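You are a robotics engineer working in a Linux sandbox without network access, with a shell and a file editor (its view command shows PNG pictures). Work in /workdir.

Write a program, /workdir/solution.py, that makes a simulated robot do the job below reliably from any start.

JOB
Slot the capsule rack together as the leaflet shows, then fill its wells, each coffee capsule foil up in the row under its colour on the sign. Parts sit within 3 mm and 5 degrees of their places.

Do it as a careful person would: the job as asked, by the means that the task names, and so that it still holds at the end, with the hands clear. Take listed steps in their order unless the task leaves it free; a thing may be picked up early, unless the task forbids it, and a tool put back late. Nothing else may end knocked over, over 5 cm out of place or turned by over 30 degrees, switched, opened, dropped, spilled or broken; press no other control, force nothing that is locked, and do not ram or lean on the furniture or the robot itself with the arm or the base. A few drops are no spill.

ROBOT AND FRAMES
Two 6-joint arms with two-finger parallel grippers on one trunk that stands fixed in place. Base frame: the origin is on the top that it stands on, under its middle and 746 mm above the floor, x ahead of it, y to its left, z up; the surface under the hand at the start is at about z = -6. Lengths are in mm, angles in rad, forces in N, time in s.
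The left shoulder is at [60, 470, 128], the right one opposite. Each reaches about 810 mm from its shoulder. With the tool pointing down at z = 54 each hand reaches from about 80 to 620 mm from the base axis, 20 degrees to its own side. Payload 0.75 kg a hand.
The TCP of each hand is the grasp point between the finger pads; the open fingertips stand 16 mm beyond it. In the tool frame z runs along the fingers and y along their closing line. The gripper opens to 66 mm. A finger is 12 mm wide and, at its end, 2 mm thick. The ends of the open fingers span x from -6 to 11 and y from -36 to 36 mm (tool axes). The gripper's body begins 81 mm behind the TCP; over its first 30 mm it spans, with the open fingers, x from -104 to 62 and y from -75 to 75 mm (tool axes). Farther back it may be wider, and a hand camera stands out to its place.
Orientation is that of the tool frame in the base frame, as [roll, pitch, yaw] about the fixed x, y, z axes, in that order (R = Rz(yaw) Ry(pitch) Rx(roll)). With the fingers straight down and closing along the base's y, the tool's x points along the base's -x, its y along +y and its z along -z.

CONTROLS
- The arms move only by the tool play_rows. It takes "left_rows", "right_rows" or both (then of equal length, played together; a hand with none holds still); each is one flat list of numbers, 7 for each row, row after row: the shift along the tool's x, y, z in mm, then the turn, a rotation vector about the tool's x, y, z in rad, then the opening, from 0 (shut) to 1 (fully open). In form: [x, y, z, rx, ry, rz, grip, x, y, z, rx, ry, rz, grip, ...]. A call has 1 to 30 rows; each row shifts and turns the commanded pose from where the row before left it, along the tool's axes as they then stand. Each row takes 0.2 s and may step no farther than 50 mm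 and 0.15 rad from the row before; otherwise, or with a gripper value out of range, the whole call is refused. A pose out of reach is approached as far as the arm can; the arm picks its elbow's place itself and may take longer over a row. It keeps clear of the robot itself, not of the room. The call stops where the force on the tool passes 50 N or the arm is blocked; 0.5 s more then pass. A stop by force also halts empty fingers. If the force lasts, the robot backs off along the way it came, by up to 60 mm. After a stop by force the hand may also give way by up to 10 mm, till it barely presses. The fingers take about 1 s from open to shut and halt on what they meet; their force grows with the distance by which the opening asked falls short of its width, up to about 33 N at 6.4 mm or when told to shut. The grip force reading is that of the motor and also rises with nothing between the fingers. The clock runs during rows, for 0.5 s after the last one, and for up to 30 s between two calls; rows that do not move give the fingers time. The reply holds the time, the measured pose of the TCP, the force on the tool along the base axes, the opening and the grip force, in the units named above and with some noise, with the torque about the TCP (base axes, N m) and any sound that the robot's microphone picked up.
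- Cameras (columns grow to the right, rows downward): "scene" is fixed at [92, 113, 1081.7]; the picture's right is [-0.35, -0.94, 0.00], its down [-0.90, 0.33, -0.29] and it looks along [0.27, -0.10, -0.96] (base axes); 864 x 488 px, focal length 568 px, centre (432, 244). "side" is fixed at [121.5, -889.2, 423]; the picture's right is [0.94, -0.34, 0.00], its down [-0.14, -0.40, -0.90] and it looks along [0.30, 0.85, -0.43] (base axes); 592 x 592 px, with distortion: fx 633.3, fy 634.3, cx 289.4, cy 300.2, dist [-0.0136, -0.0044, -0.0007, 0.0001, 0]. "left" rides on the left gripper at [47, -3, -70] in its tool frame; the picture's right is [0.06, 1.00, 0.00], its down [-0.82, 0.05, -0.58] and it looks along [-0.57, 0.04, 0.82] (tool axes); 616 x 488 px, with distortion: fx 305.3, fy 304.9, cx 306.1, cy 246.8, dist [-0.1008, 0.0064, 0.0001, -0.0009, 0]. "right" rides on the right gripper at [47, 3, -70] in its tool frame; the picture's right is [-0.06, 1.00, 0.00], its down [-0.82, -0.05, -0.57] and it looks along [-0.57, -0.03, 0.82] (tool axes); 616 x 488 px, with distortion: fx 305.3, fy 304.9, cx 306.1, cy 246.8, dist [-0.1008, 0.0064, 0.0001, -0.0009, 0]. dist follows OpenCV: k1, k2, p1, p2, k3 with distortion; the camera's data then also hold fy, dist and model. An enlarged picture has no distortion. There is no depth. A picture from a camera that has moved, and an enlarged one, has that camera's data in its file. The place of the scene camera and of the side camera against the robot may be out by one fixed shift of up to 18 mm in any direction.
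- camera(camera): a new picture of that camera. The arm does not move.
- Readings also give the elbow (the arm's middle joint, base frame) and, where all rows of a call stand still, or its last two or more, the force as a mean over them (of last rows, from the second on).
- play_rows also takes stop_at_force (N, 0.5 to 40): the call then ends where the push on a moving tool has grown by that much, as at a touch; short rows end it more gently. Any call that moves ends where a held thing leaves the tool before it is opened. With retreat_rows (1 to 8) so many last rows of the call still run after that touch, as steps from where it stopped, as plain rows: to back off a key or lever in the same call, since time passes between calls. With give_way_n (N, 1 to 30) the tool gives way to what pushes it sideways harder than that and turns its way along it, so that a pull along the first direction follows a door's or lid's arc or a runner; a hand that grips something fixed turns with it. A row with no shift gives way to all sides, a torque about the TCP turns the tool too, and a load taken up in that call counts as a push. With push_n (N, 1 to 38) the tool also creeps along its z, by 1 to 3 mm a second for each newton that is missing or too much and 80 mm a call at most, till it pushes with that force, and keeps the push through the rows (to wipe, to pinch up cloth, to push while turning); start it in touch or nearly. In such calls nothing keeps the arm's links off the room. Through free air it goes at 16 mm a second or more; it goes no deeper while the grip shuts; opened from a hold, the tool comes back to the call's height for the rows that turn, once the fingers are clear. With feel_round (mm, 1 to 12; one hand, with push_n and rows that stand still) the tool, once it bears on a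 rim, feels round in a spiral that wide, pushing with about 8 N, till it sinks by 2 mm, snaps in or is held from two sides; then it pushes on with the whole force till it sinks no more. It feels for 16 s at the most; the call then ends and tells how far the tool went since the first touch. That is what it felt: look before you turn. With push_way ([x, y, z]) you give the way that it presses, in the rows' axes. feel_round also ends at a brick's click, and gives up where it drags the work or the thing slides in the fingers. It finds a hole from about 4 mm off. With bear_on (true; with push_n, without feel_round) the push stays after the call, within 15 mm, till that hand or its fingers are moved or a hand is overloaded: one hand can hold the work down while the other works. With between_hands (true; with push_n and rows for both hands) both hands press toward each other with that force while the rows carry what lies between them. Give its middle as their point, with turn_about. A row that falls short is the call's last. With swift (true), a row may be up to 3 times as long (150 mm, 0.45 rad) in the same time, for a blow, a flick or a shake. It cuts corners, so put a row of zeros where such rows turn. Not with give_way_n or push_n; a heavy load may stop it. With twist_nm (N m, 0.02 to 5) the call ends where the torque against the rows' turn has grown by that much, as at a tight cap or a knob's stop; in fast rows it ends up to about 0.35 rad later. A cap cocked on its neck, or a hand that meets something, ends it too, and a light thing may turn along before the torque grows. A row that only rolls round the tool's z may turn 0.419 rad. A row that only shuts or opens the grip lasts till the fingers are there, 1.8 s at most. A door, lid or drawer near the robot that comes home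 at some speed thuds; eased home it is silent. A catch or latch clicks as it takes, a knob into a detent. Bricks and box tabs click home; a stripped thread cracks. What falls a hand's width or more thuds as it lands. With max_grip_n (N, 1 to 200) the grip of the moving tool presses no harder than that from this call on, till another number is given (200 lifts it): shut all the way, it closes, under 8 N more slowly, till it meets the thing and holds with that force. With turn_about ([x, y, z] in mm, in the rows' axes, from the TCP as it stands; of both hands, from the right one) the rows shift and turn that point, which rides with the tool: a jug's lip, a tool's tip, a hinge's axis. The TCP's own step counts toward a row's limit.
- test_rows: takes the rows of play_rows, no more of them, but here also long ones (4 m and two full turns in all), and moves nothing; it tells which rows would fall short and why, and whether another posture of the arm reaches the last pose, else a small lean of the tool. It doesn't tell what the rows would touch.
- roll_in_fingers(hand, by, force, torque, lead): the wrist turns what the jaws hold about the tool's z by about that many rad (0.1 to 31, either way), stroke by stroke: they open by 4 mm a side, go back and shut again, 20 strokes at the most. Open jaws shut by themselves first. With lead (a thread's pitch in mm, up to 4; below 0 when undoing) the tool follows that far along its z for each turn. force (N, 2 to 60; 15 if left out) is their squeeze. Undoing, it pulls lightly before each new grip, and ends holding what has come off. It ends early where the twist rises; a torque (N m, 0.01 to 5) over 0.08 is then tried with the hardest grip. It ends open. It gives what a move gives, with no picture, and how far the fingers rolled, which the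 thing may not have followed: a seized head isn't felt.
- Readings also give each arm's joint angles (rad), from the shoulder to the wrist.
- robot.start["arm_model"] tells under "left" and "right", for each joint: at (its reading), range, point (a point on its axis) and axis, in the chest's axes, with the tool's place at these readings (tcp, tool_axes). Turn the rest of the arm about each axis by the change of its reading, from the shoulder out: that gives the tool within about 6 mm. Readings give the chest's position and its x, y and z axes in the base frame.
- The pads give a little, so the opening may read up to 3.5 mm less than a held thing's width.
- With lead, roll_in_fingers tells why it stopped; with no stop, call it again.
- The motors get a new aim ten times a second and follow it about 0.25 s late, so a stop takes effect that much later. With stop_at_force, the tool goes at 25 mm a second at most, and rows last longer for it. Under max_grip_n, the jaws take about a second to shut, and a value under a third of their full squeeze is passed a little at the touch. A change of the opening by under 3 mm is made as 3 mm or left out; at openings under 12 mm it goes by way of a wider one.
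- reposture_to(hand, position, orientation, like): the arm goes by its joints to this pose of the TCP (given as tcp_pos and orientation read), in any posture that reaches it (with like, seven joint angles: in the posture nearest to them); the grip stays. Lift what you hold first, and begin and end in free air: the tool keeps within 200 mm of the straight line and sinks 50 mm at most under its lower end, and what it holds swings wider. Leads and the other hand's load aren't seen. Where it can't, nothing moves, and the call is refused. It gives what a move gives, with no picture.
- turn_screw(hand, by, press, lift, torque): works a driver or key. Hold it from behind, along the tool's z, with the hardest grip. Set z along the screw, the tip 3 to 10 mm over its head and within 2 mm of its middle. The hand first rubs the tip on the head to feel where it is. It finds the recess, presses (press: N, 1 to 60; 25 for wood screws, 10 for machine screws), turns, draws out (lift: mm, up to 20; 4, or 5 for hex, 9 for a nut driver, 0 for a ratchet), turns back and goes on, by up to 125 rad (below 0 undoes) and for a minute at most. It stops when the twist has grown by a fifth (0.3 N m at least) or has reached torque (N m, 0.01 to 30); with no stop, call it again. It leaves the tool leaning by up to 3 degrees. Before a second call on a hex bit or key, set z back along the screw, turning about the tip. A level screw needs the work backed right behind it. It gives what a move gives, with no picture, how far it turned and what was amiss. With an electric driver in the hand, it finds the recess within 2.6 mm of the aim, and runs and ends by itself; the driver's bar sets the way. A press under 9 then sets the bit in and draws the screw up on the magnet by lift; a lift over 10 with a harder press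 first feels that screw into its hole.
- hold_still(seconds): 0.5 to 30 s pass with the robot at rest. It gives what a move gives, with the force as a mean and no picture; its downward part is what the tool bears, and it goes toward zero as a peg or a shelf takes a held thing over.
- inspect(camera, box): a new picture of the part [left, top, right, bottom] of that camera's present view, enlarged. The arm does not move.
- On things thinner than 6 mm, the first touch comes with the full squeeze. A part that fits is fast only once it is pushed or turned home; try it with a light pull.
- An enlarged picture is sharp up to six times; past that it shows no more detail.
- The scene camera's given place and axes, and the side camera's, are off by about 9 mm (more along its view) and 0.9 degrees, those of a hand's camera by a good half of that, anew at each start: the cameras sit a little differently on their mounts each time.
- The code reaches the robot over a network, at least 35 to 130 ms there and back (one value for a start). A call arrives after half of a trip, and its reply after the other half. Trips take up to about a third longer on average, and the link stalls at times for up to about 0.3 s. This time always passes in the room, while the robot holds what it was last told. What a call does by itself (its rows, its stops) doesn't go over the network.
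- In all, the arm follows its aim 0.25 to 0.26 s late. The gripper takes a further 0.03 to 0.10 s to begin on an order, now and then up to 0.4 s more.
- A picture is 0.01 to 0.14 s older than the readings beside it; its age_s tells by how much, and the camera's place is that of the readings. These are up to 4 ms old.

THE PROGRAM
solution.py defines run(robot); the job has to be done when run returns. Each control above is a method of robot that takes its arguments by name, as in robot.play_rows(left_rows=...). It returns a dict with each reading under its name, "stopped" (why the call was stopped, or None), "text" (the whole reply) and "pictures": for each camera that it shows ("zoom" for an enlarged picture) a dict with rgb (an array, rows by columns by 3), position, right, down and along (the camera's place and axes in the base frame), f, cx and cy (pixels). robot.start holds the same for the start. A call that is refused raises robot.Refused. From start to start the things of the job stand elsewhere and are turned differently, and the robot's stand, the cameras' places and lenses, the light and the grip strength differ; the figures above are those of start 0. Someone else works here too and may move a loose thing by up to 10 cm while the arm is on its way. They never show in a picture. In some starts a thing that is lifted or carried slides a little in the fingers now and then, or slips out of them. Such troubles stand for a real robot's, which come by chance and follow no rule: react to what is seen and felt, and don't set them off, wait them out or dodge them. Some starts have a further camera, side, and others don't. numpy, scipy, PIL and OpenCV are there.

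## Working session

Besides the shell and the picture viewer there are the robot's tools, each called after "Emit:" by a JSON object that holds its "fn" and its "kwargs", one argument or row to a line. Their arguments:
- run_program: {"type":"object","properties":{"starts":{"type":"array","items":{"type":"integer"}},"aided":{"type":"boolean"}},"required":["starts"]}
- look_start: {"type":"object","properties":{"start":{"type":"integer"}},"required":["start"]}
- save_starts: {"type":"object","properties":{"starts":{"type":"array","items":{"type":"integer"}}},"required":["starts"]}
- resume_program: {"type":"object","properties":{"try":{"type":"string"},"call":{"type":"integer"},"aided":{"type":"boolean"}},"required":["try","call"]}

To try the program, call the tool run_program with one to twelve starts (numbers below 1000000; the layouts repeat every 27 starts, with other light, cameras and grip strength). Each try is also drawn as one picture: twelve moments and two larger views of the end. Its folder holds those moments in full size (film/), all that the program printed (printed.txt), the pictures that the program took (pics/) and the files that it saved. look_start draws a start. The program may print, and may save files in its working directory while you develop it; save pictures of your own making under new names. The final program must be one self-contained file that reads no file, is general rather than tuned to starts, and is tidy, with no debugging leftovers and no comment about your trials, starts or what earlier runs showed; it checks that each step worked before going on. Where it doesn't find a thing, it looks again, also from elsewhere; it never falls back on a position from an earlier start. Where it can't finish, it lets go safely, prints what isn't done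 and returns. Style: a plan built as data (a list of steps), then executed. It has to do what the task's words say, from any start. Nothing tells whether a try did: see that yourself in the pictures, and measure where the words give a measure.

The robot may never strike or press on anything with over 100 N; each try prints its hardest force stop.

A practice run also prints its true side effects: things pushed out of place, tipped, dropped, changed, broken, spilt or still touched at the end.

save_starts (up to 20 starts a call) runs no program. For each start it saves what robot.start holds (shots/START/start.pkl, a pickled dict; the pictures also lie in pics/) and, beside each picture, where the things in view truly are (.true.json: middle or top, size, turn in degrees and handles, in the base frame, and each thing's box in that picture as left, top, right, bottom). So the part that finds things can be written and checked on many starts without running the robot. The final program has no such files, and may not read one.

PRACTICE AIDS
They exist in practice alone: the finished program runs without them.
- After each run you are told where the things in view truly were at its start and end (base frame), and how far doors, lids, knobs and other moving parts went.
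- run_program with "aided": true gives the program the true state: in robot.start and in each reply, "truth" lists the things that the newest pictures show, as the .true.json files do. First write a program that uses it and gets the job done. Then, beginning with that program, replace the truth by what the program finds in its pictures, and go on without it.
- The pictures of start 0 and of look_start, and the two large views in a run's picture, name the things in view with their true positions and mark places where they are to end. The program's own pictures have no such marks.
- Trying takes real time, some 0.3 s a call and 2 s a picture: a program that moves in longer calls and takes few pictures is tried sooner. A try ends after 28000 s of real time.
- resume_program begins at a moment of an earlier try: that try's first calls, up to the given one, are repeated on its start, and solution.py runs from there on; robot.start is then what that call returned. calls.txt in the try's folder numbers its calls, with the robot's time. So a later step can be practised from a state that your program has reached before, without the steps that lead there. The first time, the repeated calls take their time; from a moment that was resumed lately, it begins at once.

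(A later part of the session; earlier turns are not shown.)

```bash
cd /workdir && cp -r p p_017; ./ins '017*' | awk '/==/ || /</ || /AGAIN/ || / r-?[0-9]/ || /HANDOVER/' | cut -c1-420
```

```text
== 017_start107
159.6 5_0 PICKl PUTl <187.2 STOP time: 199.0> <187.2 TROUBLE the left arm was stopped: stopped in row 10 (left hand): the held thing left the tool; the comma> 
244.3 5_1 PICKr -0.9 r-3.0 off 0.4 0.4 0.2 -2 2
294.9 6_0 PICKl -5.7 -6.8 <347.6 MOVED [side 2] 10.0 [side 1 0.22/69 0, side 2 0.39/203 0, rail 0.58/86 0, side 1 0.29/90 0, side 2 0.41/> off 2.9 -0.1 -0.2 1 -1
347.6 7_0 PICKl -4.6 -4.5 -0.1 r0.0 r0.4 AGAIN@426.0 -3.9 -4.3 -0.1 r0.0 r0.2 AGAIN@453.3 -4.4 -3.5 0.3 r-0.0 r0.3 AGAIN@480.4 -4.1 -4.1 0.8 r-0.1 r-0.0 AGAIN@510.2 <515.8 MOVED [side 2] 10.3 [side 1 0.29/90 0, side 2 0.78/127 29, side 1 0.19/147 0, side 2 0.73/135 38, side 1> -3.7 -4.3 0.6 r-0.4 r-0.5 AGAIN@541.6 <546.0 TROUBLE the sign doesnt go in> off -1.1 0.3 5.1 -12 -23
546.0 7_1r <563.0 AMISS left side True [-0.9 0.1 0.6 1.6 -7.1 1.5]> <563.0 AMISS right side False [ -0.1 7.2 0.2 -92.8 -1.4 -1.6]> 
563.0 7_1 PUTl <576.6 MOVED [sign] 0.7 [sign 0.18/439 0]> PICKl <576.6 TROUBLE there is no clear way for the left arm> 
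576.6 7_2r <587.5 AMISS left side True [-0.9 0.1 0.6 1.6 -7.1 1.5]> <587.5 AMISS right side False [ -0.1 7.2 0.2 -92.8 -1.4 -1.6]> 
618.2 7_2 PICKl <626.4 TROUBLE the fingers missed the sign> 
626.4 7_3r <637.5 AMISS left side True [-0.9 0.1 0.6 1.6 -7.1 1.5]> <637.5 AMISS right side False [ -0.1 7.2 0.2 -92.8 -1.4 -1.6]> 
735.1 7_3 PICKl <742.8 TROUBLE the fingers missed the sign> 
742.8 7_4r <753.9 AMISS left side True [-0.9 0.1 0.6 1.6 -7.1 1.5]> <753.9 AMISS right side False [ -0.1 7.2 0.2 -92.8 -1.4 -1.6]> 
823.4 7_4 PICKr <828.7 MOVED [sign] 2.8 [sign 0.30/295 0]> <832.8 TROUBLE the fingers missed the sign> 
== 017_start118
121.8 4_0 PICKl -0.5 r-4.9 off 0.5 -0.6 0.5 2 -3
545.6 13_0 PICKr <574.9 TROUBLE the purple c 4 has turned too far in the fingers> off -2. -1.2 49.7 -14 149
1025.0 24_0 PICKr <1060.6 TROUBLE the shelf 1 isnt where it should be> off 0.2 -0.3 13.8 4 2
1071.5 24_1 <1082.0 TROUBLE the shelf 1 isnt where it should be> off -0.3 -3.1 14.8 7 7
1093.0 24_2 <1103.5 TROUBLE the shelf 1 isnt where it should be> off -0.5 -0.1 13.9 2 4
1114.5 24_3 <1125.1 TROUBLE the shelf 1 isnt where it should be> off -0.3 -0.2 14.8 -1 7
== 017_start122
220.2 6_0 PICKl -6.7 -6.2 <276.9 MOVED [side 2] 6.0 [side 2 0.80/127 29, side 2 0.79/295 29]> off 0.7 -0.1 -0.2 3 1
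337.6 8_0 PICKl -5.6 <388.4 MOVED [foot] 1.8 [side 2 0.57/35 2]> off -0.3 -0.1 -0. -0 -2
501.4 11_0 PICKl <517.4 TROUBLE the shelf 2 isnt where it was> 
== 017_start125
== 017_start129
179.9 5_0 PICKl -0.1 r-4.8 off -0.7 -0.2 0.7 -3 -3
467.9 10_0 PICKr -3.4 <506.8 MOVED [left hand] 2.5 [shelf 3 0.55/106 6]> off 0.2 0.2 -0. 1 -2
510.9 11_0 PICKr <545.1 MOVED [shelf 1] 3.9 [shelf 1 0.52/148 5, shelf 1 0.57/346 3]> -5.6 <546.6 MOVED [left hand] 2.9 [shelf 1 0.51/110 8]> off 0.5 0.9 -0.7 2 -4
== 017_start130
570.1 14_0 PICKr -3.5 <600.8 MOVED [shelf 2, foot] 12.3 [foot 0.54/235 0, shelf 2 0.46/137 2, shelf 2 0.47/443 32, orange c 2 0.59/48> <607.1 MOVED [shelf 2] 19.0 [shelf 2 0.76/187 62, shelf 2 0.32/431 0]> off 0.3 0.1 0. 0 5
607.1 15_0 PICKr -4.7 <645.4 TROUBLE the teal c 3 isnt where it should be> off -0.1 0.2 -0.3 17 -3
920.0 23_0 PICKr <927.6 MOVED [right hand] 1.2 [orange c 1 0.02/107 0]> <927.6 TROUBLE the orange c 1 isnt where it was> 
```

View /workdir/runs/017_start107/film.png

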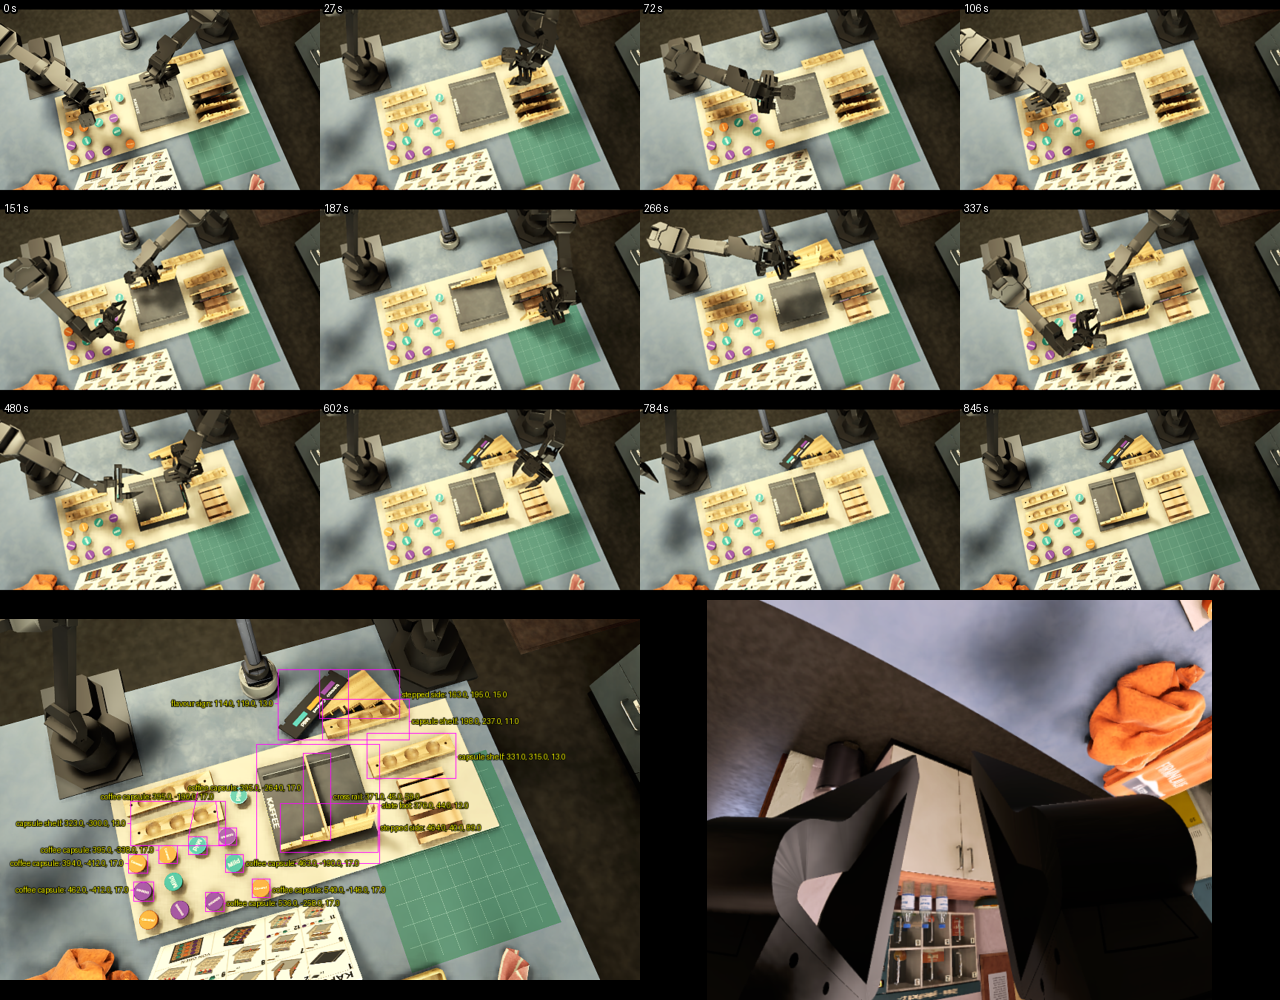

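```bash
cd /workdir && wc -l p/*.py && cat build.py ed.py
```

```text
   135 p/a_geometry.py
   185 p/b_shapes.py
   139 p/c_belief.py
   268 p/d_vision.py
   216 p/e_arm.py
   283 p/f_world.py
   353 p/g_planner.py
   422 p/h_skills.py
    54 p/i_plan.py
    62 p/z_dbg.py
  2117 total
import glob,sys,re
final='final' in sys.argv
out=[]
for f in sorted(glob.glob('/workdir/p/*.py')):
    if final and f.endswith('_dbg.py'): continue
    out.append(''.join(l for l in open(f) if not(final and '#DBG' in l)).strip('\n')+'\n')
txt='\n\n'.join(out)
open('/workdir/sol.py','w').write(txt)
if 'lib' not in sys.argv: open('/workdir/solution.py','w').write(txt)
compile(txt,'sol','exec');print(txt.count('\n'),'lines')
def sub(f,a,b):
    import glob
    f=glob.glob('/workdir/p/'+f+'_*.py')[0]
    s=open(f).read();assert s.count(a)==1,(f,a,s.count(a));open(f,'w').write(s.replace(a,b))
def cut(f,a,b,new):
    """replace from the start of a up to (not including) b"""
    import glob
    f=glob.glob('/workdir/p/'+f+'_*.py')[0]
    s=open(f).read();assert s.count(a)==1,(f,a,s.count(a));i=s.index(a);j=s.index(b,i+1) if b else len(s);open(f,'w').write(s[:i]+new+s[j:])
```

```bash
cd /workdir && cat p/a_geometry.py p/b_shapes.py p/c_belief.py
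```

```text
"""Slots the capsule rack together and fills its wells.

Edge models of the parts are fitted to the pictures. One Kalman filter holds the poses of all
parts together with the errors of the cameras and of the joint readings, so that a part in the
hand can be steered against its seat. Lengths are in mm, angles in rad, poses are 4 x 4 matrices.
"""
import collections
import contextlib
import functools
import itertools

import cv2
import numpy as np
from scipy.linalg import block_diag
from scipy.spatial import cKDTree
from scipy.spatial.transform import Rotation

# ---------------------------------------------------------------------------------- geometry

X, Y, Z = 0, 1, 2
I4 = np.eye(4)
norm = np.linalg.norm


def turn(axis, angle):
    """Rotation about a coordinate axis; an array of angles gives an array of poses."""
    T = np.tile(I4, np.shape(angle) + (1, 1))
    i, j = (axis + 1) % 3, (axis + 2) % 3
    T[..., i, i] = T[..., j, j] = np.cos(angle)
    T[..., j, i] = np.sin(angle)
    T[..., i, j] = -T[..., j, i]
    return T


def shift(x=0.0, y=0.0, z=0.0):
    p = np.stack(np.broadcast_arrays(x, y, z), -1)
    T = np.tile(I4, p.shape[:-1] + (1, 1))
    T[..., :3, 3] = p
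    return T


def inv(T):
    return np.linalg.inv(T)


def apply(T, points):
    moved = np.asarray(points, float) @ np.swapaxes(T[..., :3, :3], -1, -2)
    return moved + (T[..., None, :3, 3] if np.ndim(points) > 1 else T[..., :3, 3])


def exp6(v):
    """Pose from a shift and a rotation vector."""
    v = np.asarray(v, float)
    T = shift(v[..., 0], v[..., 1], v[..., 2])
    T[..., :3, :3] = Rotation.from_rotvec(v[..., 3:]).as_matrix()
    return T


def log6(T):
    return np.concatenate([T[..., :3, 3], Rotation.from_matrix(T[..., :3, :3]).as_rotvec()], -1)


def adjoint(T):
    """Maps a small motion given in the frame T to the frame that T is given in."""
    R, (x, y, z) = T[:3, :3], T[:3, 3]
    A = np.zeros((6, 6))
    A[:3, :3] = A[3:, 3:] = R
    A[:3, 3:] = np.array([[0, -z, y], [z, 0, -x], [-y, x, 0]]) @ R
    return A


def spread(shifts, turns):
    """Covariance of a pose from its standard deviations."""
    return np.diag(np.r_[np.ones(3) * shifts, np.ones(3) * turns] ** 2)


def unit(v):
    return v / (norm(v, axis=-1, keepdims=True) + 1e-12)


def length_of(T):
    """How far a pose is from the origin."""
    return norm(T[..., :3, 3], axis=-1)


# -------------------------------------------------------------------------------- kinematics

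SHOULDER = {"left": shift(60, 470, 128), "right": shift(60, -470, 128)}
HAND_CAMERA = {"left": exp6([48.24, -2.71, -70.75, -0.49, -0.4615, 1.4595]),
               "right": exp6([46.98, 3.28, -69.61, -0.4691, -0.4983, 1.5748])}
LINK, ELBOW_SET, HAND = 300.0, 60.0, 199.8
# The joint ranges that are used: short of the stops, of a straight elbow and of a straight wrist.
Q_LOW = np.array([-2.2, -1.7, 0.38, -2.2, 0.22, -2.98])
Q_HIGH = np.array([2.2, 1.19, 3.0, 2.2, 2.1, 2.98])
DOWN = turn(Y, np.pi)


def link_frames(hand, q):
    """The frames after each of the six joints, and last that of the tool."""
    steps = (I4, I4, shift(ELBOW_SET, 0, LINK), shift(z=LINK), I4, I4)
    T, frames = SHOULDER[hand], []
    for j, axis in enumerate((Z, Y, Y, Z, Y, Z)):
        T = T @ steps[j] @ turn(axis, q[..., j])
        frames.append(T)
    return frames + [T @ shift(z=HAND)]


def forward(hand, q):
    return link_frames(hand, q)[-1]


def jacobian(hand, q):
    """Motion of the tool, in its own frame, for each joint."""
    *frames, tool = link_frames(hand, q)
    local = inv(tool) @ np.array(frames)
    axes = local[range(6), :3, (Z, Y, Y, Z, Y, Z)]
    return np.vstack([np.cross(local[:, :3, 3], axes).T, axes.T])


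def inverse(hand, T):
    """Joint angles for tool poses; a pose out of reach gives a straight elbow."""
    w = T[..., :3, 3] - HAND * T[..., :3, 2] - SHOULDER[hand][:3, 3]
    upper, lean = np.hypot(ELBOW_SET, LINK), np.arctan2(ELBOW_SET, LINK)
    bend = np.arccos(np.clip(((w * w).sum(-1) - upper ** 2 - LINK ** 2) / (2 * upper * LINK), -1, 1))
    base = np.arctan2(w[..., 1], w[..., 0])
    shoulder = (np.arctan2(np.hypot(w[..., 0], w[..., 1]), w[..., 2]) - lean
                - np.arctan2(LINK * np.sin(bend), upper + LINK * np.cos(bend)))
    M = turn(Y, -shoulder - bend - lean) @ turn(Z, -base) @ T
    return np.stack([base, shoulder, bend + lean, np.arctan2(M[..., 1, 2], M[..., 0, 2]),
                     np.arccos(np.clip(M[..., 2, 2], -1, 1)), np.arctan2(M[..., 2, 1], -M[..., 2, 0])], -1)


def leeway(q):
    """How far the joints are inside their ranges; below zero the posture is not used."""
    return np.minimum(q - Q_LOW, Q_HIGH - q).min(-1)
# ------------------------------------------------------------------------------------ shapes

class Shape:
    """A solid made of boxes (low corner, high corner), and the edges that show in pictures."""

    def __init__(self, boxes, edges=()):
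        self.boxes = np.sort(np.array(boxes, float), axis=1)
        self.edges = np.array(edges, float).reshape(-1, 2, 3)
        self.bounds = np.array([self.boxes[:, 0].min(0), self.boxes[:, 1].max(0)])
        self.corners = np.array(list(itertools.product(*self.bounds.T)))

    def edges_from(self, eye):
        return self.edges

    def vagueness(self, eye):
        """By how much a fit may be off although its edges match well."""
        return np.zeros((6, 6))

    @functools.cache
    def points(self, step):
        grids = [[np.linspace(a, b, 2 + int((b - a) / step)) for a, b in box.T] for box in self.boxes]
        return np.array([p for grid in grids for p in itertools.product(*grid)])

    def excess(self, points):
        return np.maximum(self.boxes[:, 0] - points[:, None], points[:, None] - self.boxes[:, 1])

    def distance(self, points):
        """Signed distance of points from the solid."""
        out = self.excess(points)
        return (norm(np.maximum(out, 0), axis=2) + np.minimum(out.max(2), 0)).min(1)

    def crossing(self, eye, rays, grow):
        return slab_crossing(self.boxes, eye, rays, grow)

    def hides(self, eye, points, grow):
        """Which points the solid, grown by so much, hides from the eye."""
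        rays = points - eye + 1e-9
        enter, leave = slab_crossing(self.bounds[None], eye, rays, grow)
        hidden = (enter < leave)[:, 0]
        if hidden.any():
            enter, leave = self.crossing(eye, rays[hidden], grow)
            hidden[hidden] = (enter < leave).any(1)
        return hidden


class CapsuleShape(Shape):
    """A cone with a rim; its boxes stand for the cylinders inside them."""
    BASE, NECK, RIM = 16.3, 19.0, 21.4
    ATTITUDES = np.array([turn(Z, 2 * np.pi * k / n) @ turn(X, tilt) for tilt, n in
                          ((0, 1), (0.4, 8), (0.85, 12), (1.35, 16), (1.8, 16), (2.7, 8), (np.pi, 1)) for k in range(n)])

    def __init__(self):
        tiers = (self.RIM - 0.2, 11, 12), (self.BASE + 1.1, 0, 11), (self.BASE - 0.3, -12, 0)
        super().__init__([[(-r, -r, a), (r, r, b)] for r, a, b in tiers], circle(0, 12, self.RIM, 32))
        self.corners = np.array(circle(0, 12, self.RIM, 12) + circle(0, -12, self.BASE, 12))[:, 0]

    def points(self, step):
        return self.corners

    def excess(self, points):
        radial = np.hypot(points[:, :1], points[:, 1:2]) - self.boxes[:, 1, 0]
        return np.stack([radial, super().excess(points)[..., Z]], -1)

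    def crossing(self, eye, rays, grow):
        enter, leave = super().crossing(eye, rays, grow)
        a = (rays[:, :2] ** 2).sum(1, keepdims=True)
        middle = -rays[:, :2] @ eye[:2, None] / a
        half = np.sqrt(np.maximum(middle ** 2 - (eye[:2] @ eye[:2] - (self.boxes[:, 1, 0] + grow) ** 2) / a, 0))
        return np.maximum(enter, middle - half), np.minimum(leave, middle + half)

    def vagueness(self, eye):
        """The edge of the foil can be taken for that of the rim, a millimetre farther out."""
        return spread(0.3, 0.05) + np.outer(*[np.r_[0.025 * eye, 0, 0, 0]] * 2)

    def edges_from(self, eye):
        """The rim, and the outline of the cone as the eye sees it."""
        radius = self.BASE + (self.NECK - self.BASE) * (eye[Z] + 12) / 23
        graze = np.clip(radius / (np.hypot(eye[X], eye[Y]) + 1e-9), -1, 1)
        towards, half = np.arctan2(eye[Y], eye[X]), np.arccos(graze)
        edges = list(self.edges)
        if abs(graze) < 0.95:
            edges += list(apply(turn(Z, towards + np.array([-half, half])), [[self.BASE, 0, -11.8], [self.NECK, 0, 11]]))
        if abs(graze) < 0.95 or eye[Z] < -12:
            angles = np.linspace(-np.pi, np.pi, 25) if eye[Z] < -12 else np.linspace(-half, half, 13)
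            edges += itertools.pairwise(apply(turn(Z, towards + angles), [self.BASE, 0, -11.8]))
        return np.array(edges)


def slab_crossing(boxes, eye, rays, grow):
    """Where rays enter and leave boxes, as shares of their lengths."""
    enter, leave = 0.0, 1.0
    for k in (X, Y, Z):
        a = (boxes[:, 0, k] - grow - eye[k]) / rays[:, k, None]
        b = (boxes[:, 1, k] + grow - eye[k]) / rays[:, k, None]
        enter, leave = np.maximum(enter, np.minimum(a, b)), np.minimum(leave, np.maximum(a, b))
    return enter, leave


def loop(points):
    return list(zip(points, np.roll(points, -1, axis=0)))


def rectangle(x0, x1, y0, y1, z):
    return loop(np.array([[x0, y0, z], [x1, y0, z], [x1, y1, z], [x0, y1, z]], float))


def circle(x, z, radius, n):
    corner = radius * (1 + np.pi ** 2 / (3 * n * n))
    return loop(apply(turn(Z, np.arange(n) * 2 * np.pi / n), [corner, 0, z]) + [x, 0, 0])


def board(cuts, heights, straight, half, boxes=(), edges=()):
    """An upright board: one long edge is straight, the other has these heights between the cuts."""
    spans = list(zip(cuts, cuts[1:], heights))
    outline = [(cuts[0], straight)] + [(x, z) for a, b, z in spans for x in (a, b)] + [(cuts[-1], straight)]
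    near, far = (np.array([[x, y, z] for x, z in outline], float) for y in (-half, half))
    return Shape([[(a, -half, straight), (b, half, z)] for a, b, z in spans] + list(boxes),
                 loop(near) + loop(far) + list(zip(near, far)) + list(edges))


def foot_shape():
    rim, end, a, b = 124.5, 114.4, SPAN - 6.5, SPAN + 6.5
    boxes = [[(-rim, -rim, -7), (rim, rim, -3)], [(-a, -rim, -7), (a, rim, 6.5)]]
    edges = rectangle(-rim, rim, -rim, rim, 6.5)
    for s in (-1, 1):
        boxes += [[(s * b, -rim, -7), (s * rim, rim, 6.5)], [(-rim, s * end, -7), (rim, s * rim, 6.5)]]
        edges += rectangle(s * a, s * b, -end, end, 7) + rectangle(s * a, s * b, -end, end, -2.8)
    return Shape(boxes, edges + rectangle(-rim, rim, -rim, rim, -6.7))


# Each part has its origin in its middle. The rack's front, with the lettering, is the foot's -y.
SPAN = 95.0
PINS, TREADS = (-88, -36, 16, 68), (-47, -23, 1, 25)
RAIL_SLOT, SIGN_SLOT = 1.0, 104.0
WELLS, WELL_DEPTH = (-60, 0, 60), 9.0
NOTCHED = (-112.8, -SPAN - 6.6, -SPAN + 6.6, SPAN - 6.6, SPAN + 6.6, 112.8)
PATCHES = np.array([[(x - 24.2, -3, -5), (x + 24.2, -3, -5), (x + 24.2, -3, 9.5), (x - 24.2, -3, 9.5)]
                    for x in WELLS])

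FOOT = foot_shape()
SIDE = board((-113.8, -62, -10, RAIL_SLOT - 3.6, RAIL_SLOT + 3.6, 42, 94, SIGN_SLOT - 3.6, SIGN_SLOT + 3.6, 113.8),
             (-47, -23, 1, -15, 1, 25, 80, 56, 80), -79.7, 5.8,
             boxes=[[(x - 3, -3, z), (x + 3, 3, z + 12)] for x, z in zip(PINS, TREADS)])
RAIL = board(NOTCHED, (-14.8, 0, -14.8, 0, -14.8), 14.8, 2.8)
SIGN = board(NOTCHED, (-30.8, -23, -30.8, -23, -30.8), 30.8, 2.8, edges=[e for p in PATCHES for e in loop(p)])
SHELF = board((-112.7, 112.7), (7.7,), -7.7, 24.7,
              edges=[e for x in WELLS for e in circle(x, 8, 18.75, 24)]
              + [e for x in (-SPAN, SPAN) for e in circle(x, 8, 3.7, 10)])
CAPSULE = CapsuleShape()
HOLDER = Shape([[(-60, -85, 0), (60, 88, 19.7)]], rectangle(-60, 60, -85, 88, 19.7))
MAT_THICKNESS = 8.0
MAT = Shape([[(-185, -460, -MAT_THICKNESS), (185, 460, 0)]], rectangle(-184.6, 184.6, -459.4, 459.4, 0))
# The table under the mat, and the room to keep out of behind it, where the leaflet leans back.
TABLE = Shape([[(-900, -1200, -100), (900, 1200, -MAT_THICKNESS)]])
BACKDROP = Shape([[(200 + 0.3 * z, -900, z), (900, 100, z + 40)] for z in range(0, 320, 40)])
# The upright parts as they stand in their holder.
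RACKED = {"rail": (RAIL, shift(0, -66, 23)), "sign": (SIGN, shift(0, -24, 39)),
          "side 1": (SIDE, shift(0, 20, 88)), "side 2": (SIDE, shift(0, 66, 88))}
KIT = Shape([apply(T, box) for shape, T in RACKED.values() for box in shape.boxes] + list(HOLDER.boxes),
            np.vstack([apply(T, shape.edges) for shape, T in RACKED.values()]))

# A finger by sections: z, its two ends and its outer ridge in x, and its two faces counted from the opening.
FINGER = np.array([[17, -3, 8, 8, 0, 2], [0, -9, 14, 10, 1, 10], [-20, -17, 21, 12, 3, 20],
                   [-45, -26, 30, 19, 5, 27], [-72, -22, 26, 26, 5, 27]], float)
HAND_BODY = Shape([[(-20, -75, -96), (22, 75, -70)], [(46, -10, -94), (64, 10, -74)],
                   [(-40, -30, -135), (40, 30, -85)], [(-116, -24, -137), (-40, 24, -93)]])
UPPER_ARM = Shape([[(-35, -40, 0), (35, 40, LINK)], [(0, -45, LINK - 45), (100, 45, LINK + 40)]])
FOREARM = Shape([[(-26, -26, 0), (26, 26, LINK - 90)], [(-36, -42, LINK - 90), (36, 42, LINK + 30)]])
WRIST = Shape([[(-34, -34, 0), (34, 34, 70)]])
STAND = Shape([[(-5, s * 405, -10), (125, s * 535, 175)] for s in (-1, 1)]
              + [[(-150, s * 370, -10), (160, s * 570, 22)] for s in (-1, 1)]
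              + [[(-52, -52, -10), (52, 52, 60)], [(-25, -25, 0), (25, 25, 1000)]])


@functools.cache
def fingers(width):
    """The fingers at an opening: as a solid, and as points on their faces."""
    levels = (17, 13, 9, 5, 0, -5, -10, -15, -21, -28, -36, -45, -58, -72)
    boxes, points = [], []
    for s in (-1, 1):
        for lower, z in zip(levels[:1] + levels, levels):
            x0, x1, ridge, inner, outer = (np.interp(-z, -FINGER[:, 0], column) for column in FINGER[:, 1:].T)
            boxes.append([(x0, s * (width / 2 + inner - 1), z), (ridge, s * (width / 2 + outer), lower)])
            points += [(x, s * (width / 2 + y), z) for x in np.linspace(x0, x1, 4) for y in (inner, outer)]
    return Shape(boxes), np.array(points)
# ------------------------------------------------------------------------------------ belief

class Node:
    """A frame whose pose T on its parent (None: the robot's base) is estimated."""

    def __init__(self, name, parent, T, shape=None):
        self.name, self.parent, self.T, self.shape = name, parent, T, shape
        self.block, self.sharpest = None, 0
        self.colour, self.seat, self.guides = None, None, []

    def pose(self):
        return self.T if self.parent is None else self.parent.pose() @ self.T

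    def lineage(self):
        """The node and all that bear it."""
        return [self] + (self.parent.lineage() if self.parent else [])

    def sensitivity(self):
        return np.eye(6)

    def correct(self, step):
        self.T = self.T @ exp6(step)

    def way_back(self):
        """A function that gives the step back to the present estimate."""
        return lambda T=self.T: log6(inv(self.T) @ T)


class Joints(Node):
    """The tool's pose as the joints give it; what is estimated is the offset of each reading."""

    def __init__(self, hand, base):
        super().__init__(hand, base, I4)
        self.reading, self.offset = np.zeros(6), np.zeros(6)

    def read(self, reading):
        self.reading = reading
        self.T = forward(self.name, reading + self.offset)

    def sensitivity(self):
        return jacobian(self.name, self.reading + self.offset)

    def correct(self, step):
        self.offset = self.offset + step
        self.read(self.reading)

    def way_back(self):
        return lambda offset=self.offset: offset - self.offset


class Belief:
    """An extended Kalman filter over a tree of frames."""
    NOISE = spread(0.1, 0.001)

    def __init__(self):
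        self.nodes, self.P = [], np.zeros((0, 0))
        self.pending = None

    def add(self, node, covariance):
        """Enters a node, or forgets all that was known of it."""
        if node.block is None:
            node.block = slice(len(self.P), len(self.P) + 6)
            self.nodes.append(node)
            self.P = block_diag(self.P, covariance)
        self.P[node.block] = self.P[:, node.block] = 0
        self.loosen(node, covariance)
        return node

    def loosen(self, node, covariance):
        self.P[node.block, node.block] += covariance

    def fade(self, node, kept, covariance):
        """Lets a small error drift toward a new one of this covariance."""
        node.T = exp6(kept * log6(node.T))
        if self.pending is not None:
            self.pending[node.block] *= kept
        self.P[node.block] *= kept
        self.P[:, node.block] *= kept
        self.loosen(node, (1 - kept ** 2) * covariance)

    def chain(self, node):
        T, J = I4, np.zeros((6, len(self.P)))
        while node is not None:
            J[:, node.block] = adjoint(inv(T)) @ node.sensitivity()
            T, node = node.T @ T, node.parent
        return T, J

    def relative(self, frame, node):
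        """The pose of a node in another's frame, and its derivative by the state."""
        (A, Ja), (B, Jb) = self.chain(frame), self.chain(node)
        T = inv(A) @ B
        return T, Jb - adjoint(inv(T)) @ Ja

    def expect(self, frame, node):
        T, J = self.relative(frame, node)
        return T, J @ self.P @ J.T + self.NOISE

    def attach(self, node, parent):
        """From now on the node moves with this parent."""
        node.T, J = self.relative(parent, node)
        node.parent = parent
        self.P[node.block] = J @ self.P
        self.P[:, node.block] = self.P @ J.T

    def update(self, frame, node, T, information, pull=np.zeros(6)):
        """Takes in a measurement, given by the curvature and the slope of its likelihood at T."""
        expected, J = self.relative(frame, node)
        cross = self.P @ J.T
        gain = cross @ np.linalg.inv(np.eye(6) + information @ (J @ cross + self.NOISE))
        self.P -= gain @ information @ cross.T
        self.P = (self.P + self.P.T) / 2
        if self.pending is None:
            self.correct(gain @ (information @ log6(inv(expected) @ T) + pull))
        else:
            self.pending += gain @ (information @ (log6(inv(expected) @ T) - J @ self.pending) + pull)

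    def correct(self, step):
        self.pending = None
        for node in self.nodes:
            node.correct(step[node.block])

    def keep(self):
        """A function that brings back the present belief."""
        P, states = self.P.copy(), [dict(vars(node)) for node in self.nodes]

        def bring_back():
            self.P = P.copy()
            for node, state in zip(self.nodes, states):
                vars(node).update(state)
        return bring_back

    def bookmark(self):
        """A function that goes back to the present belief. The corrections then pend, so that
        the filter stays linearised about the better estimate that it has come to meanwhile."""
        P, ways = self.P.copy(), [node.way_back() for node in self.nodes]

        def rewind():
            self.P, self.pending = P, np.concatenate([way() for way in ways])
        return rewind
```

```bash
cd /workdir && cat p/d_vision.py
```

```text
# ------------------------------------------------------------------------------------ vision

HUES = {"purple": 293, "orange": 31, "teal": 168}


def tint(image, colour, within=38):
    """The saturation of the pixels that have this hue, and zero for the others."""
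    hue, saturation, value = cv2.split(cv2.cvtColor(image / 255, cv2.COLOR_RGB2HSV))
    return saturation * (abs((hue - HUES[colour] + 180) % 360 - 180) < within) * (value > 0.1)


def edge_maps(image):
    """How much each pixel looks like an edge, for eight directions of the edge's normal."""
    gx, gy = cv2.Sobel(image, -1, 1, 0, scale=1 / 8), cv2.Sobel(image, -1, 0, 1, scale=1 / 8)
    total = np.ones((1, 3), np.float32)
    a, b = cv2.transform(gx * gx - gy * gy, total), cv2.transform(2 * gx * gy, total)
    power = cv2.magnitude(a, b) + 1e-6
    slope = np.sqrt(power)
    strength = 255 * power / (cv2.dilate(power, np.ones((5, 5))) + 36) * slope / (slope + 8)
    a, b, maps = a / power, b / power, []
    for angle in np.arange(8) * np.pi / 4:
        match = np.maximum(cv2.addWeighted(a, np.cos(angle), b, np.sin(angle), 0), 0)
        maps.append((strength * match * match * match).astype(np.uint8))
    return maps


def widened(maps, size):
    maps = np.stack([cv2.blur(cv2.dilate(m, np.ones((size, size))), (size, size)) for m in maps])
    maps[:, [0, -1]] = maps[:, :, [0, -1]] = 0
    return maps


def direction_index(normals):
    return np.round(np.arctan2(normals[:, 1], normals[:, 0]) * 8 / np.pi).astype(int) % 8


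def balance(normals):
    """Weights that give the few edges across a long part as much say as the many along it."""
    weights = (normals @ np.linalg.inv(normals.T @ normals / len(normals) + 0.1 * np.eye(2)) * normals).sum(1)
    return weights / weights.sum()


def sample_edges(edges, counts):
    """Points spread over the edges, with the direction and the number of the edge of each."""
    counts = np.diff(np.round(np.cumsum(counts)), prepend=0).astype(int)
    which = np.repeat(np.arange(len(edges)), counts)
    share = (np.arange(len(which)) - (np.cumsum(counts) - counts)[which] + 0.5) / counts[which]
    along = edges[which, 1] - edges[which, 0]
    return edges[which, 0] + along * share[:, None], unit(along), which


def in_sight(eye, points, solids):
    """Which points no solid, given with its pose, hides from the eye."""
    clear = np.ones(len(points), bool)
    for T, shape in solids:
        back = inv(T)
        clear &= ~shape.hides(apply(back, eye), apply(back, points), 0.4)
    return clear


class Fit:
    """A shape's pose in a camera's frame, how well it is held, and the share of edges that match."""

    def __init__(self, T, information=None, pull=None, score=0.0, count=0):
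        self.T, self.information, self.pull, self.score, self.count = T, information, pull, score, count
        self.surprise = 0.0

    @property
    def evidence(self):
        """About the logarithm of its likelihood; many points tell little more than a hundred."""
        return 36 * self.count / (self.count + 120) * (self.score - 0.45) - min(self.surprise, 80) / 4


class Picture:
    """An undistorted picture; all poses and points are in its camera's frame."""
    FEWEST_POINTS = 14

    def __init__(self, camera, data):
        self.camera, self.f = camera, data["f"]
        self.centre = np.array([data["cx"], data["cy"]])
        self.image = cv2.GaussianBlur(np.asarray(data["rgb"], np.float32), (0, 0), 0.7)
        self.size = np.array(self.image.shape[1::-1])
        self.maps = {}

    def pixels(self, points):
        return points[..., :2] / np.maximum(points[..., 2:], 20) * self.f + self.centre

    def frames(self, points):
        u = self.pixels(points)
        return (points[..., Z] > 25) & ((u > 4) & (u < self.size - 4)).all(-1)

    def colours(self, pixels):
        return cv2.remap(self.image, (pixels - 0.5).astype(np.float32), None, cv2.INTER_LINEAR,
                         borderMode=cv2.BORDER_REPLICATE)

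    def flavour(self, points):
        """The name of the colour at these points, or None if it is none of the three."""
        colours = self.colours(self.pixels(points)[None])
        return next((colour for colour in HUES if np.median(tint(colours, colour, 49)) > 0.2), None)

    def edge_map(self, size):
        if not self.maps:
            self.maps[0] = edge_maps(cv2.GaussianBlur(self.image, (0, 0), 0.8))
        if size not in self.maps:
            self.maps[size] = widened(self.maps[0], size)
        return self.maps[size]

    def visible(self, shape, T, solids, step):
        """Points on the shape's edges that the picture shows, about so many pixels apart."""
        eye = inv(T)[:3, 3]
        edges = shape.edges_from(eye)
        ends = self.pixels(apply(T, edges))
        lengths = np.minimum(norm(ends[:, 1] - ends[:, 0], axis=1), 1200)
        points, along, which = sample_edges(edges, lengths / np.clip(lengths.sum() / 60, 1.5, step))
        keep = self.frames(apply(T, points))
        keep[keep] = ~shape.hides(eye, points[keep], -0.08)
        if keep.any():
            keep[keep] = in_sight(np.zeros(3), apply(T, points[keep]), solids)
        return points[keep], along[keep], which[keep]

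    def linearise(self, T, points, along):
        """Pixels and normals of edge points, and how the pixels move with the pose."""
        seen = apply(T, points)
        A = (T[:2, :3] - seen[:, :2, None] / seen[:, 2:, None] * T[2, :3]) * self.f / seen[:, 2:, None]
        normals = unit(np.einsum("nij,nj->ni", A, along))[:, ::-1] * [-1, 1]
        return self.pixels(seen), normals, np.concatenate([A, np.cross(points[:, None], A)], 2)

    def search(self, T, covariance, points, along):
        """Likely poses around T, by a random search on ever sharper edge maps."""
        random = np.random.default_rng(0)
        some = random.permutation(len(points))[:160]
        points = points[some]
        _, normals, J = self.linearise(T, points, along[some])
        root = np.linalg.cholesky(covariance)
        across = np.einsum("ni,nij->nj", normals, J) @ root
        metric = across.T @ across / len(points)
        doubt = np.sqrt(np.trace(metric))
        if doubt < 1.2:
            return [T]
        count, blur = int(np.clip(100 * doubt, 400, 2000)), max(doubt / 4, 1.5)
        draws = np.vstack([np.zeros(6), 1.2 * random.normal(size=(count, 6))])
        index, weights = direction_index(normals), balance(normals).astype(np.float32) / 255
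        homogeneous = np.c_[points, np.ones(len(points))].T.astype(np.float32)
        lens = np.array([[self.f, 0, self.centre[0], 0], [0, self.f, self.centre[1], 0], [0, 0, 1, 0]]) @ T
        while True:
            seen = ((lens @ exp6(draws @ root.T)).astype(np.float32).reshape(-1, 4) @ homogeneous)
            u, v = ((seen[k::3] / np.maximum(seen[2::3], 20)).astype(int).clip(0, self.size[k] - 1) for k in (0, 1))
            scores = self.edge_map(2 * int(blur) + 1)[index, v, u] @ weights - 0.002 * (draws ** 2).sum(1)
            rest, best = draws[np.argsort(-scores)[:400]], []
            while len(rest) and len(best) < 20:
                best.append(rest[0])
                rest = rest[((rest - rest[0]) @ metric * (rest - rest[0])).sum(1) > 0.75 * blur ** 2]
            best = np.array(best)
            if blur <= 1.5:
                return list(T @ exp6(best[:2 if doubt < 4 else 6] @ root.T))
            scatter = np.linalg.cholesky(np.linalg.inv(metric / (0.45 * blur) ** 2 + 2 * np.eye(6)))
            parents = best[(random.random(count) ** 2 * len(best)).astype(int)]
            draws = np.vstack([best, parents + random.normal(size=(count, 6)) @ scatter.T])
            blur = max(0.6 * blur, 1.5)

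    def nearest_edges(self, pixels, normals, reach):
        """For each point: how far along its normal the picture has an edge, and how clear that is."""
        steps = np.arange(-int(2 * reach) - 4, int(2 * reach) + 5)
        line = pixels[:, None] + normals[:, None] * steps[:, None]
        profile = sum(self.colours(line + side * normals[:, None, ::-1] * [-1, 1]) for side in (-1.5, 0, 1.5)) / 3
        slope = norm(profile[:, 2:] - profile[:, :-2], axis=2) / 2
        a, b, c = slope[:, :-2], slope[:, 1:-1], slope[:, 2:]
        where = steps[2:-2] + np.clip(0.5 * (a - c) / np.minimum(a + c - 2 * b, -1e-6), -1, 1)
        clarity = ((b >= a) & (b > c)) * b * b / (b * b + 25)
        best = np.arange(len(b)), np.argmax(clarity * b ** 0.25 * np.exp(-0.5 * (where / reach) ** 2), 1)
        return where[best], clarity[best]

    def refine(self, shape, T, expected, covariance, solids):
        """Pulls the shape's edges onto those in the picture."""
        prior = np.linalg.inv(covariance)
        for reaches in ((2.5, 2, 1.5), (1, 0.7, 0.7)):
            points, along, which = self.visible(shape, T, solids, 6)
            if len(points) < self.FEWEST_POINTS:
                return Fit(T)
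            variance = None
            for reach in reaches:
                pixels, normals, J = self.linearise(T, points, along)
                J = np.einsum("ni,nij->nj", normals, J)
                if variance is None:
                    variance = edge_variance(pixels, normals, which, norm(J[:, :3], axis=1))
                gaps, clarity = self.nearest_edges(pixels, normals, reach)
                step, strayed = np.zeros(6), log6(inv(expected) @ T)
                for _ in range(3):
                    weighted = J.T * (clarity / variance / (1 + ((gaps - J @ step) / reach) ** 2) ** 2)
                    step = np.linalg.solve(weighted @ J + prior, weighted @ gaps - prior @ strayed)
                T, gaps = T @ exp6(step), gaps - J @ step
        score = balance(normals) @ (clarity * np.exp(-0.5 * (gaps / 0.8) ** 2))
        return Fit(T, weighted @ J, weighted @ gaps, score, len(points))

    def fit(self, shape, expected, covariance, solids=()):
        """The best match near the expected pose; a wide search goes on from each better match that it finds."""
        def merit(fit):
            strayed = log6(inv(expected) @ fit.T)
            return fit.score - min(strayed @ np.linalg.solve(covariance, strayed), 15) / 100

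        best = Fit(expected)
        for share in (1, 0.4, 0.4):
            points, along, _ = self.visible(shape, best.T, solids, 8)
            starts = self.search(best.T, share * covariance, points, along) if len(points) >= self.FEWEST_POINTS else []
            fits = [best] + [self.refine(shape, T, expected, covariance, solids) for T in starts]
            best = max(fits, key=merit)
            if len(starts) < 3 or best.score < fits[0].score + 0.02:
                break
        return best


def edge_variance(pixels, normals, which, scale):
    """The points of one edge share its error, and edges that nearly coincide can't be told apart."""
    i, j = cKDTree(pixels).query_pairs(5, output_type="ndarray").T
    twin = ((abs(which[i] - which[j]) > 1) & (abs((normals[i] * normals[j]).sum(1)) > 0.97)
            & (abs(((pixels[i] - pixels[j]) * normals[i]).sum(1)) < 3))
    shared = 0.12 ** 2 + (0.1 * scale) ** 2
    shared[np.r_[i[twin], j[twin]]] += 0.6 ** 2
    return 0.3 ** 2 + np.bincount(which)[which] * shared


class TopView:
    """A picture redrawn as a map of the table, for finding things anywhere on it."""
    CELL = 2.5
    XS, YS = np.arange(-100, 800, CELL), np.arange(-700, 700, CELL)

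    def __init__(self, picture, height):
        camera = picture.camera.pose()
        self.eye, self.height = camera[:3, 3], height
        ground = np.stack(np.broadcast_arrays(self.XS, self.YS[:, None], height), -1)
        seen = apply(inv(camera), ground)
        self.image, self.shown = picture.colours(picture.pixels(seen)), picture.frames(seen)
        self.maps = widened(edge_maps(self.image), 3) * self.shown

    @staticmethod
    def peaks(scores, count, apart):
        for _ in range(count):
            i, j = np.unravel_index(scores.argmax(), scores.shape)
            if scores[i, j] > 0:
                yield i, j
            scores[max(i - apart, 0):i + apart + 1, max(j - apart, 0):j + apart + 1] = 0

    def blobs(self, colour):
        """Places of spots of this colour that are as large as a capsule, the clearest first."""
        weight = tint(self.image, colour) ** 2 * self.shown
        scores = cv2.GaussianBlur(weight, (0, 0), 5) - 1.5 * cv2.GaussianBlur(weight, (0, 0), 12) - 0.015
        spots = [np.array([self.XS[j], self.YS[i], self.height]) for i, j in self.peaks(scores, 20, 10)]
        return [shift(*p + (self.eye - p) * 14 / (self.eye - p)[Z]) for p in spots]

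    def scan(self, shape, rest, yaws, count):
        """The likeliest poses of a shape that lies on the table in the pose `rest`, at any yaw."""
        lengths = norm(shape.edges[:, 1] - shape.edges[:, 0], axis=1)
        points, along, _ = sample_edges(shape.edges, lengths / 3)
        top = ~shape.hides(apply(inv(rest), [0, 0, 1e6]), points + rest[2, :3], 0.3) & (abs(along @ rest[2, :3]) < 0.5)
        some = np.flatnonzero(top)[::1 + top.sum() // 90]
        xs, ys = self.XS[40:-40:2], self.YS[30:-30:2]
        best, best_yaw = np.zeros((2, len(ys), len(xs)))
        for yaw in yaws:
            T = turn(Z, yaw) @ rest
            total = np.zeros(best.shape, np.uint16)
            for p, k in zip(apply(T, points[some]), direction_index(along[some] @ T[:3, :3].T)):
                scale = (self.eye[Z] - self.height) / (self.eye[Z] - self.height - p[Z])
                columns, rows = (np.round((e + (grid + a - e) * scale - cells[0]) / self.CELL).astype(int)
                                 for e, grid, a, cells in zip(self.eye, (xs, ys), p, (self.XS, self.YS)))
                total += self.maps[(k + 4) % 8].take(rows, 0, mode="clip").take(columns, 1, mode="clip")
            best_yaw[total > best] = yaw
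            best = np.maximum(best, total)
        return [shift(xs[j], ys[i], self.height) @ turn(Z, best_yaw[i, j]) @ rest for i, j in self.peaks(best, count, 4)]
```

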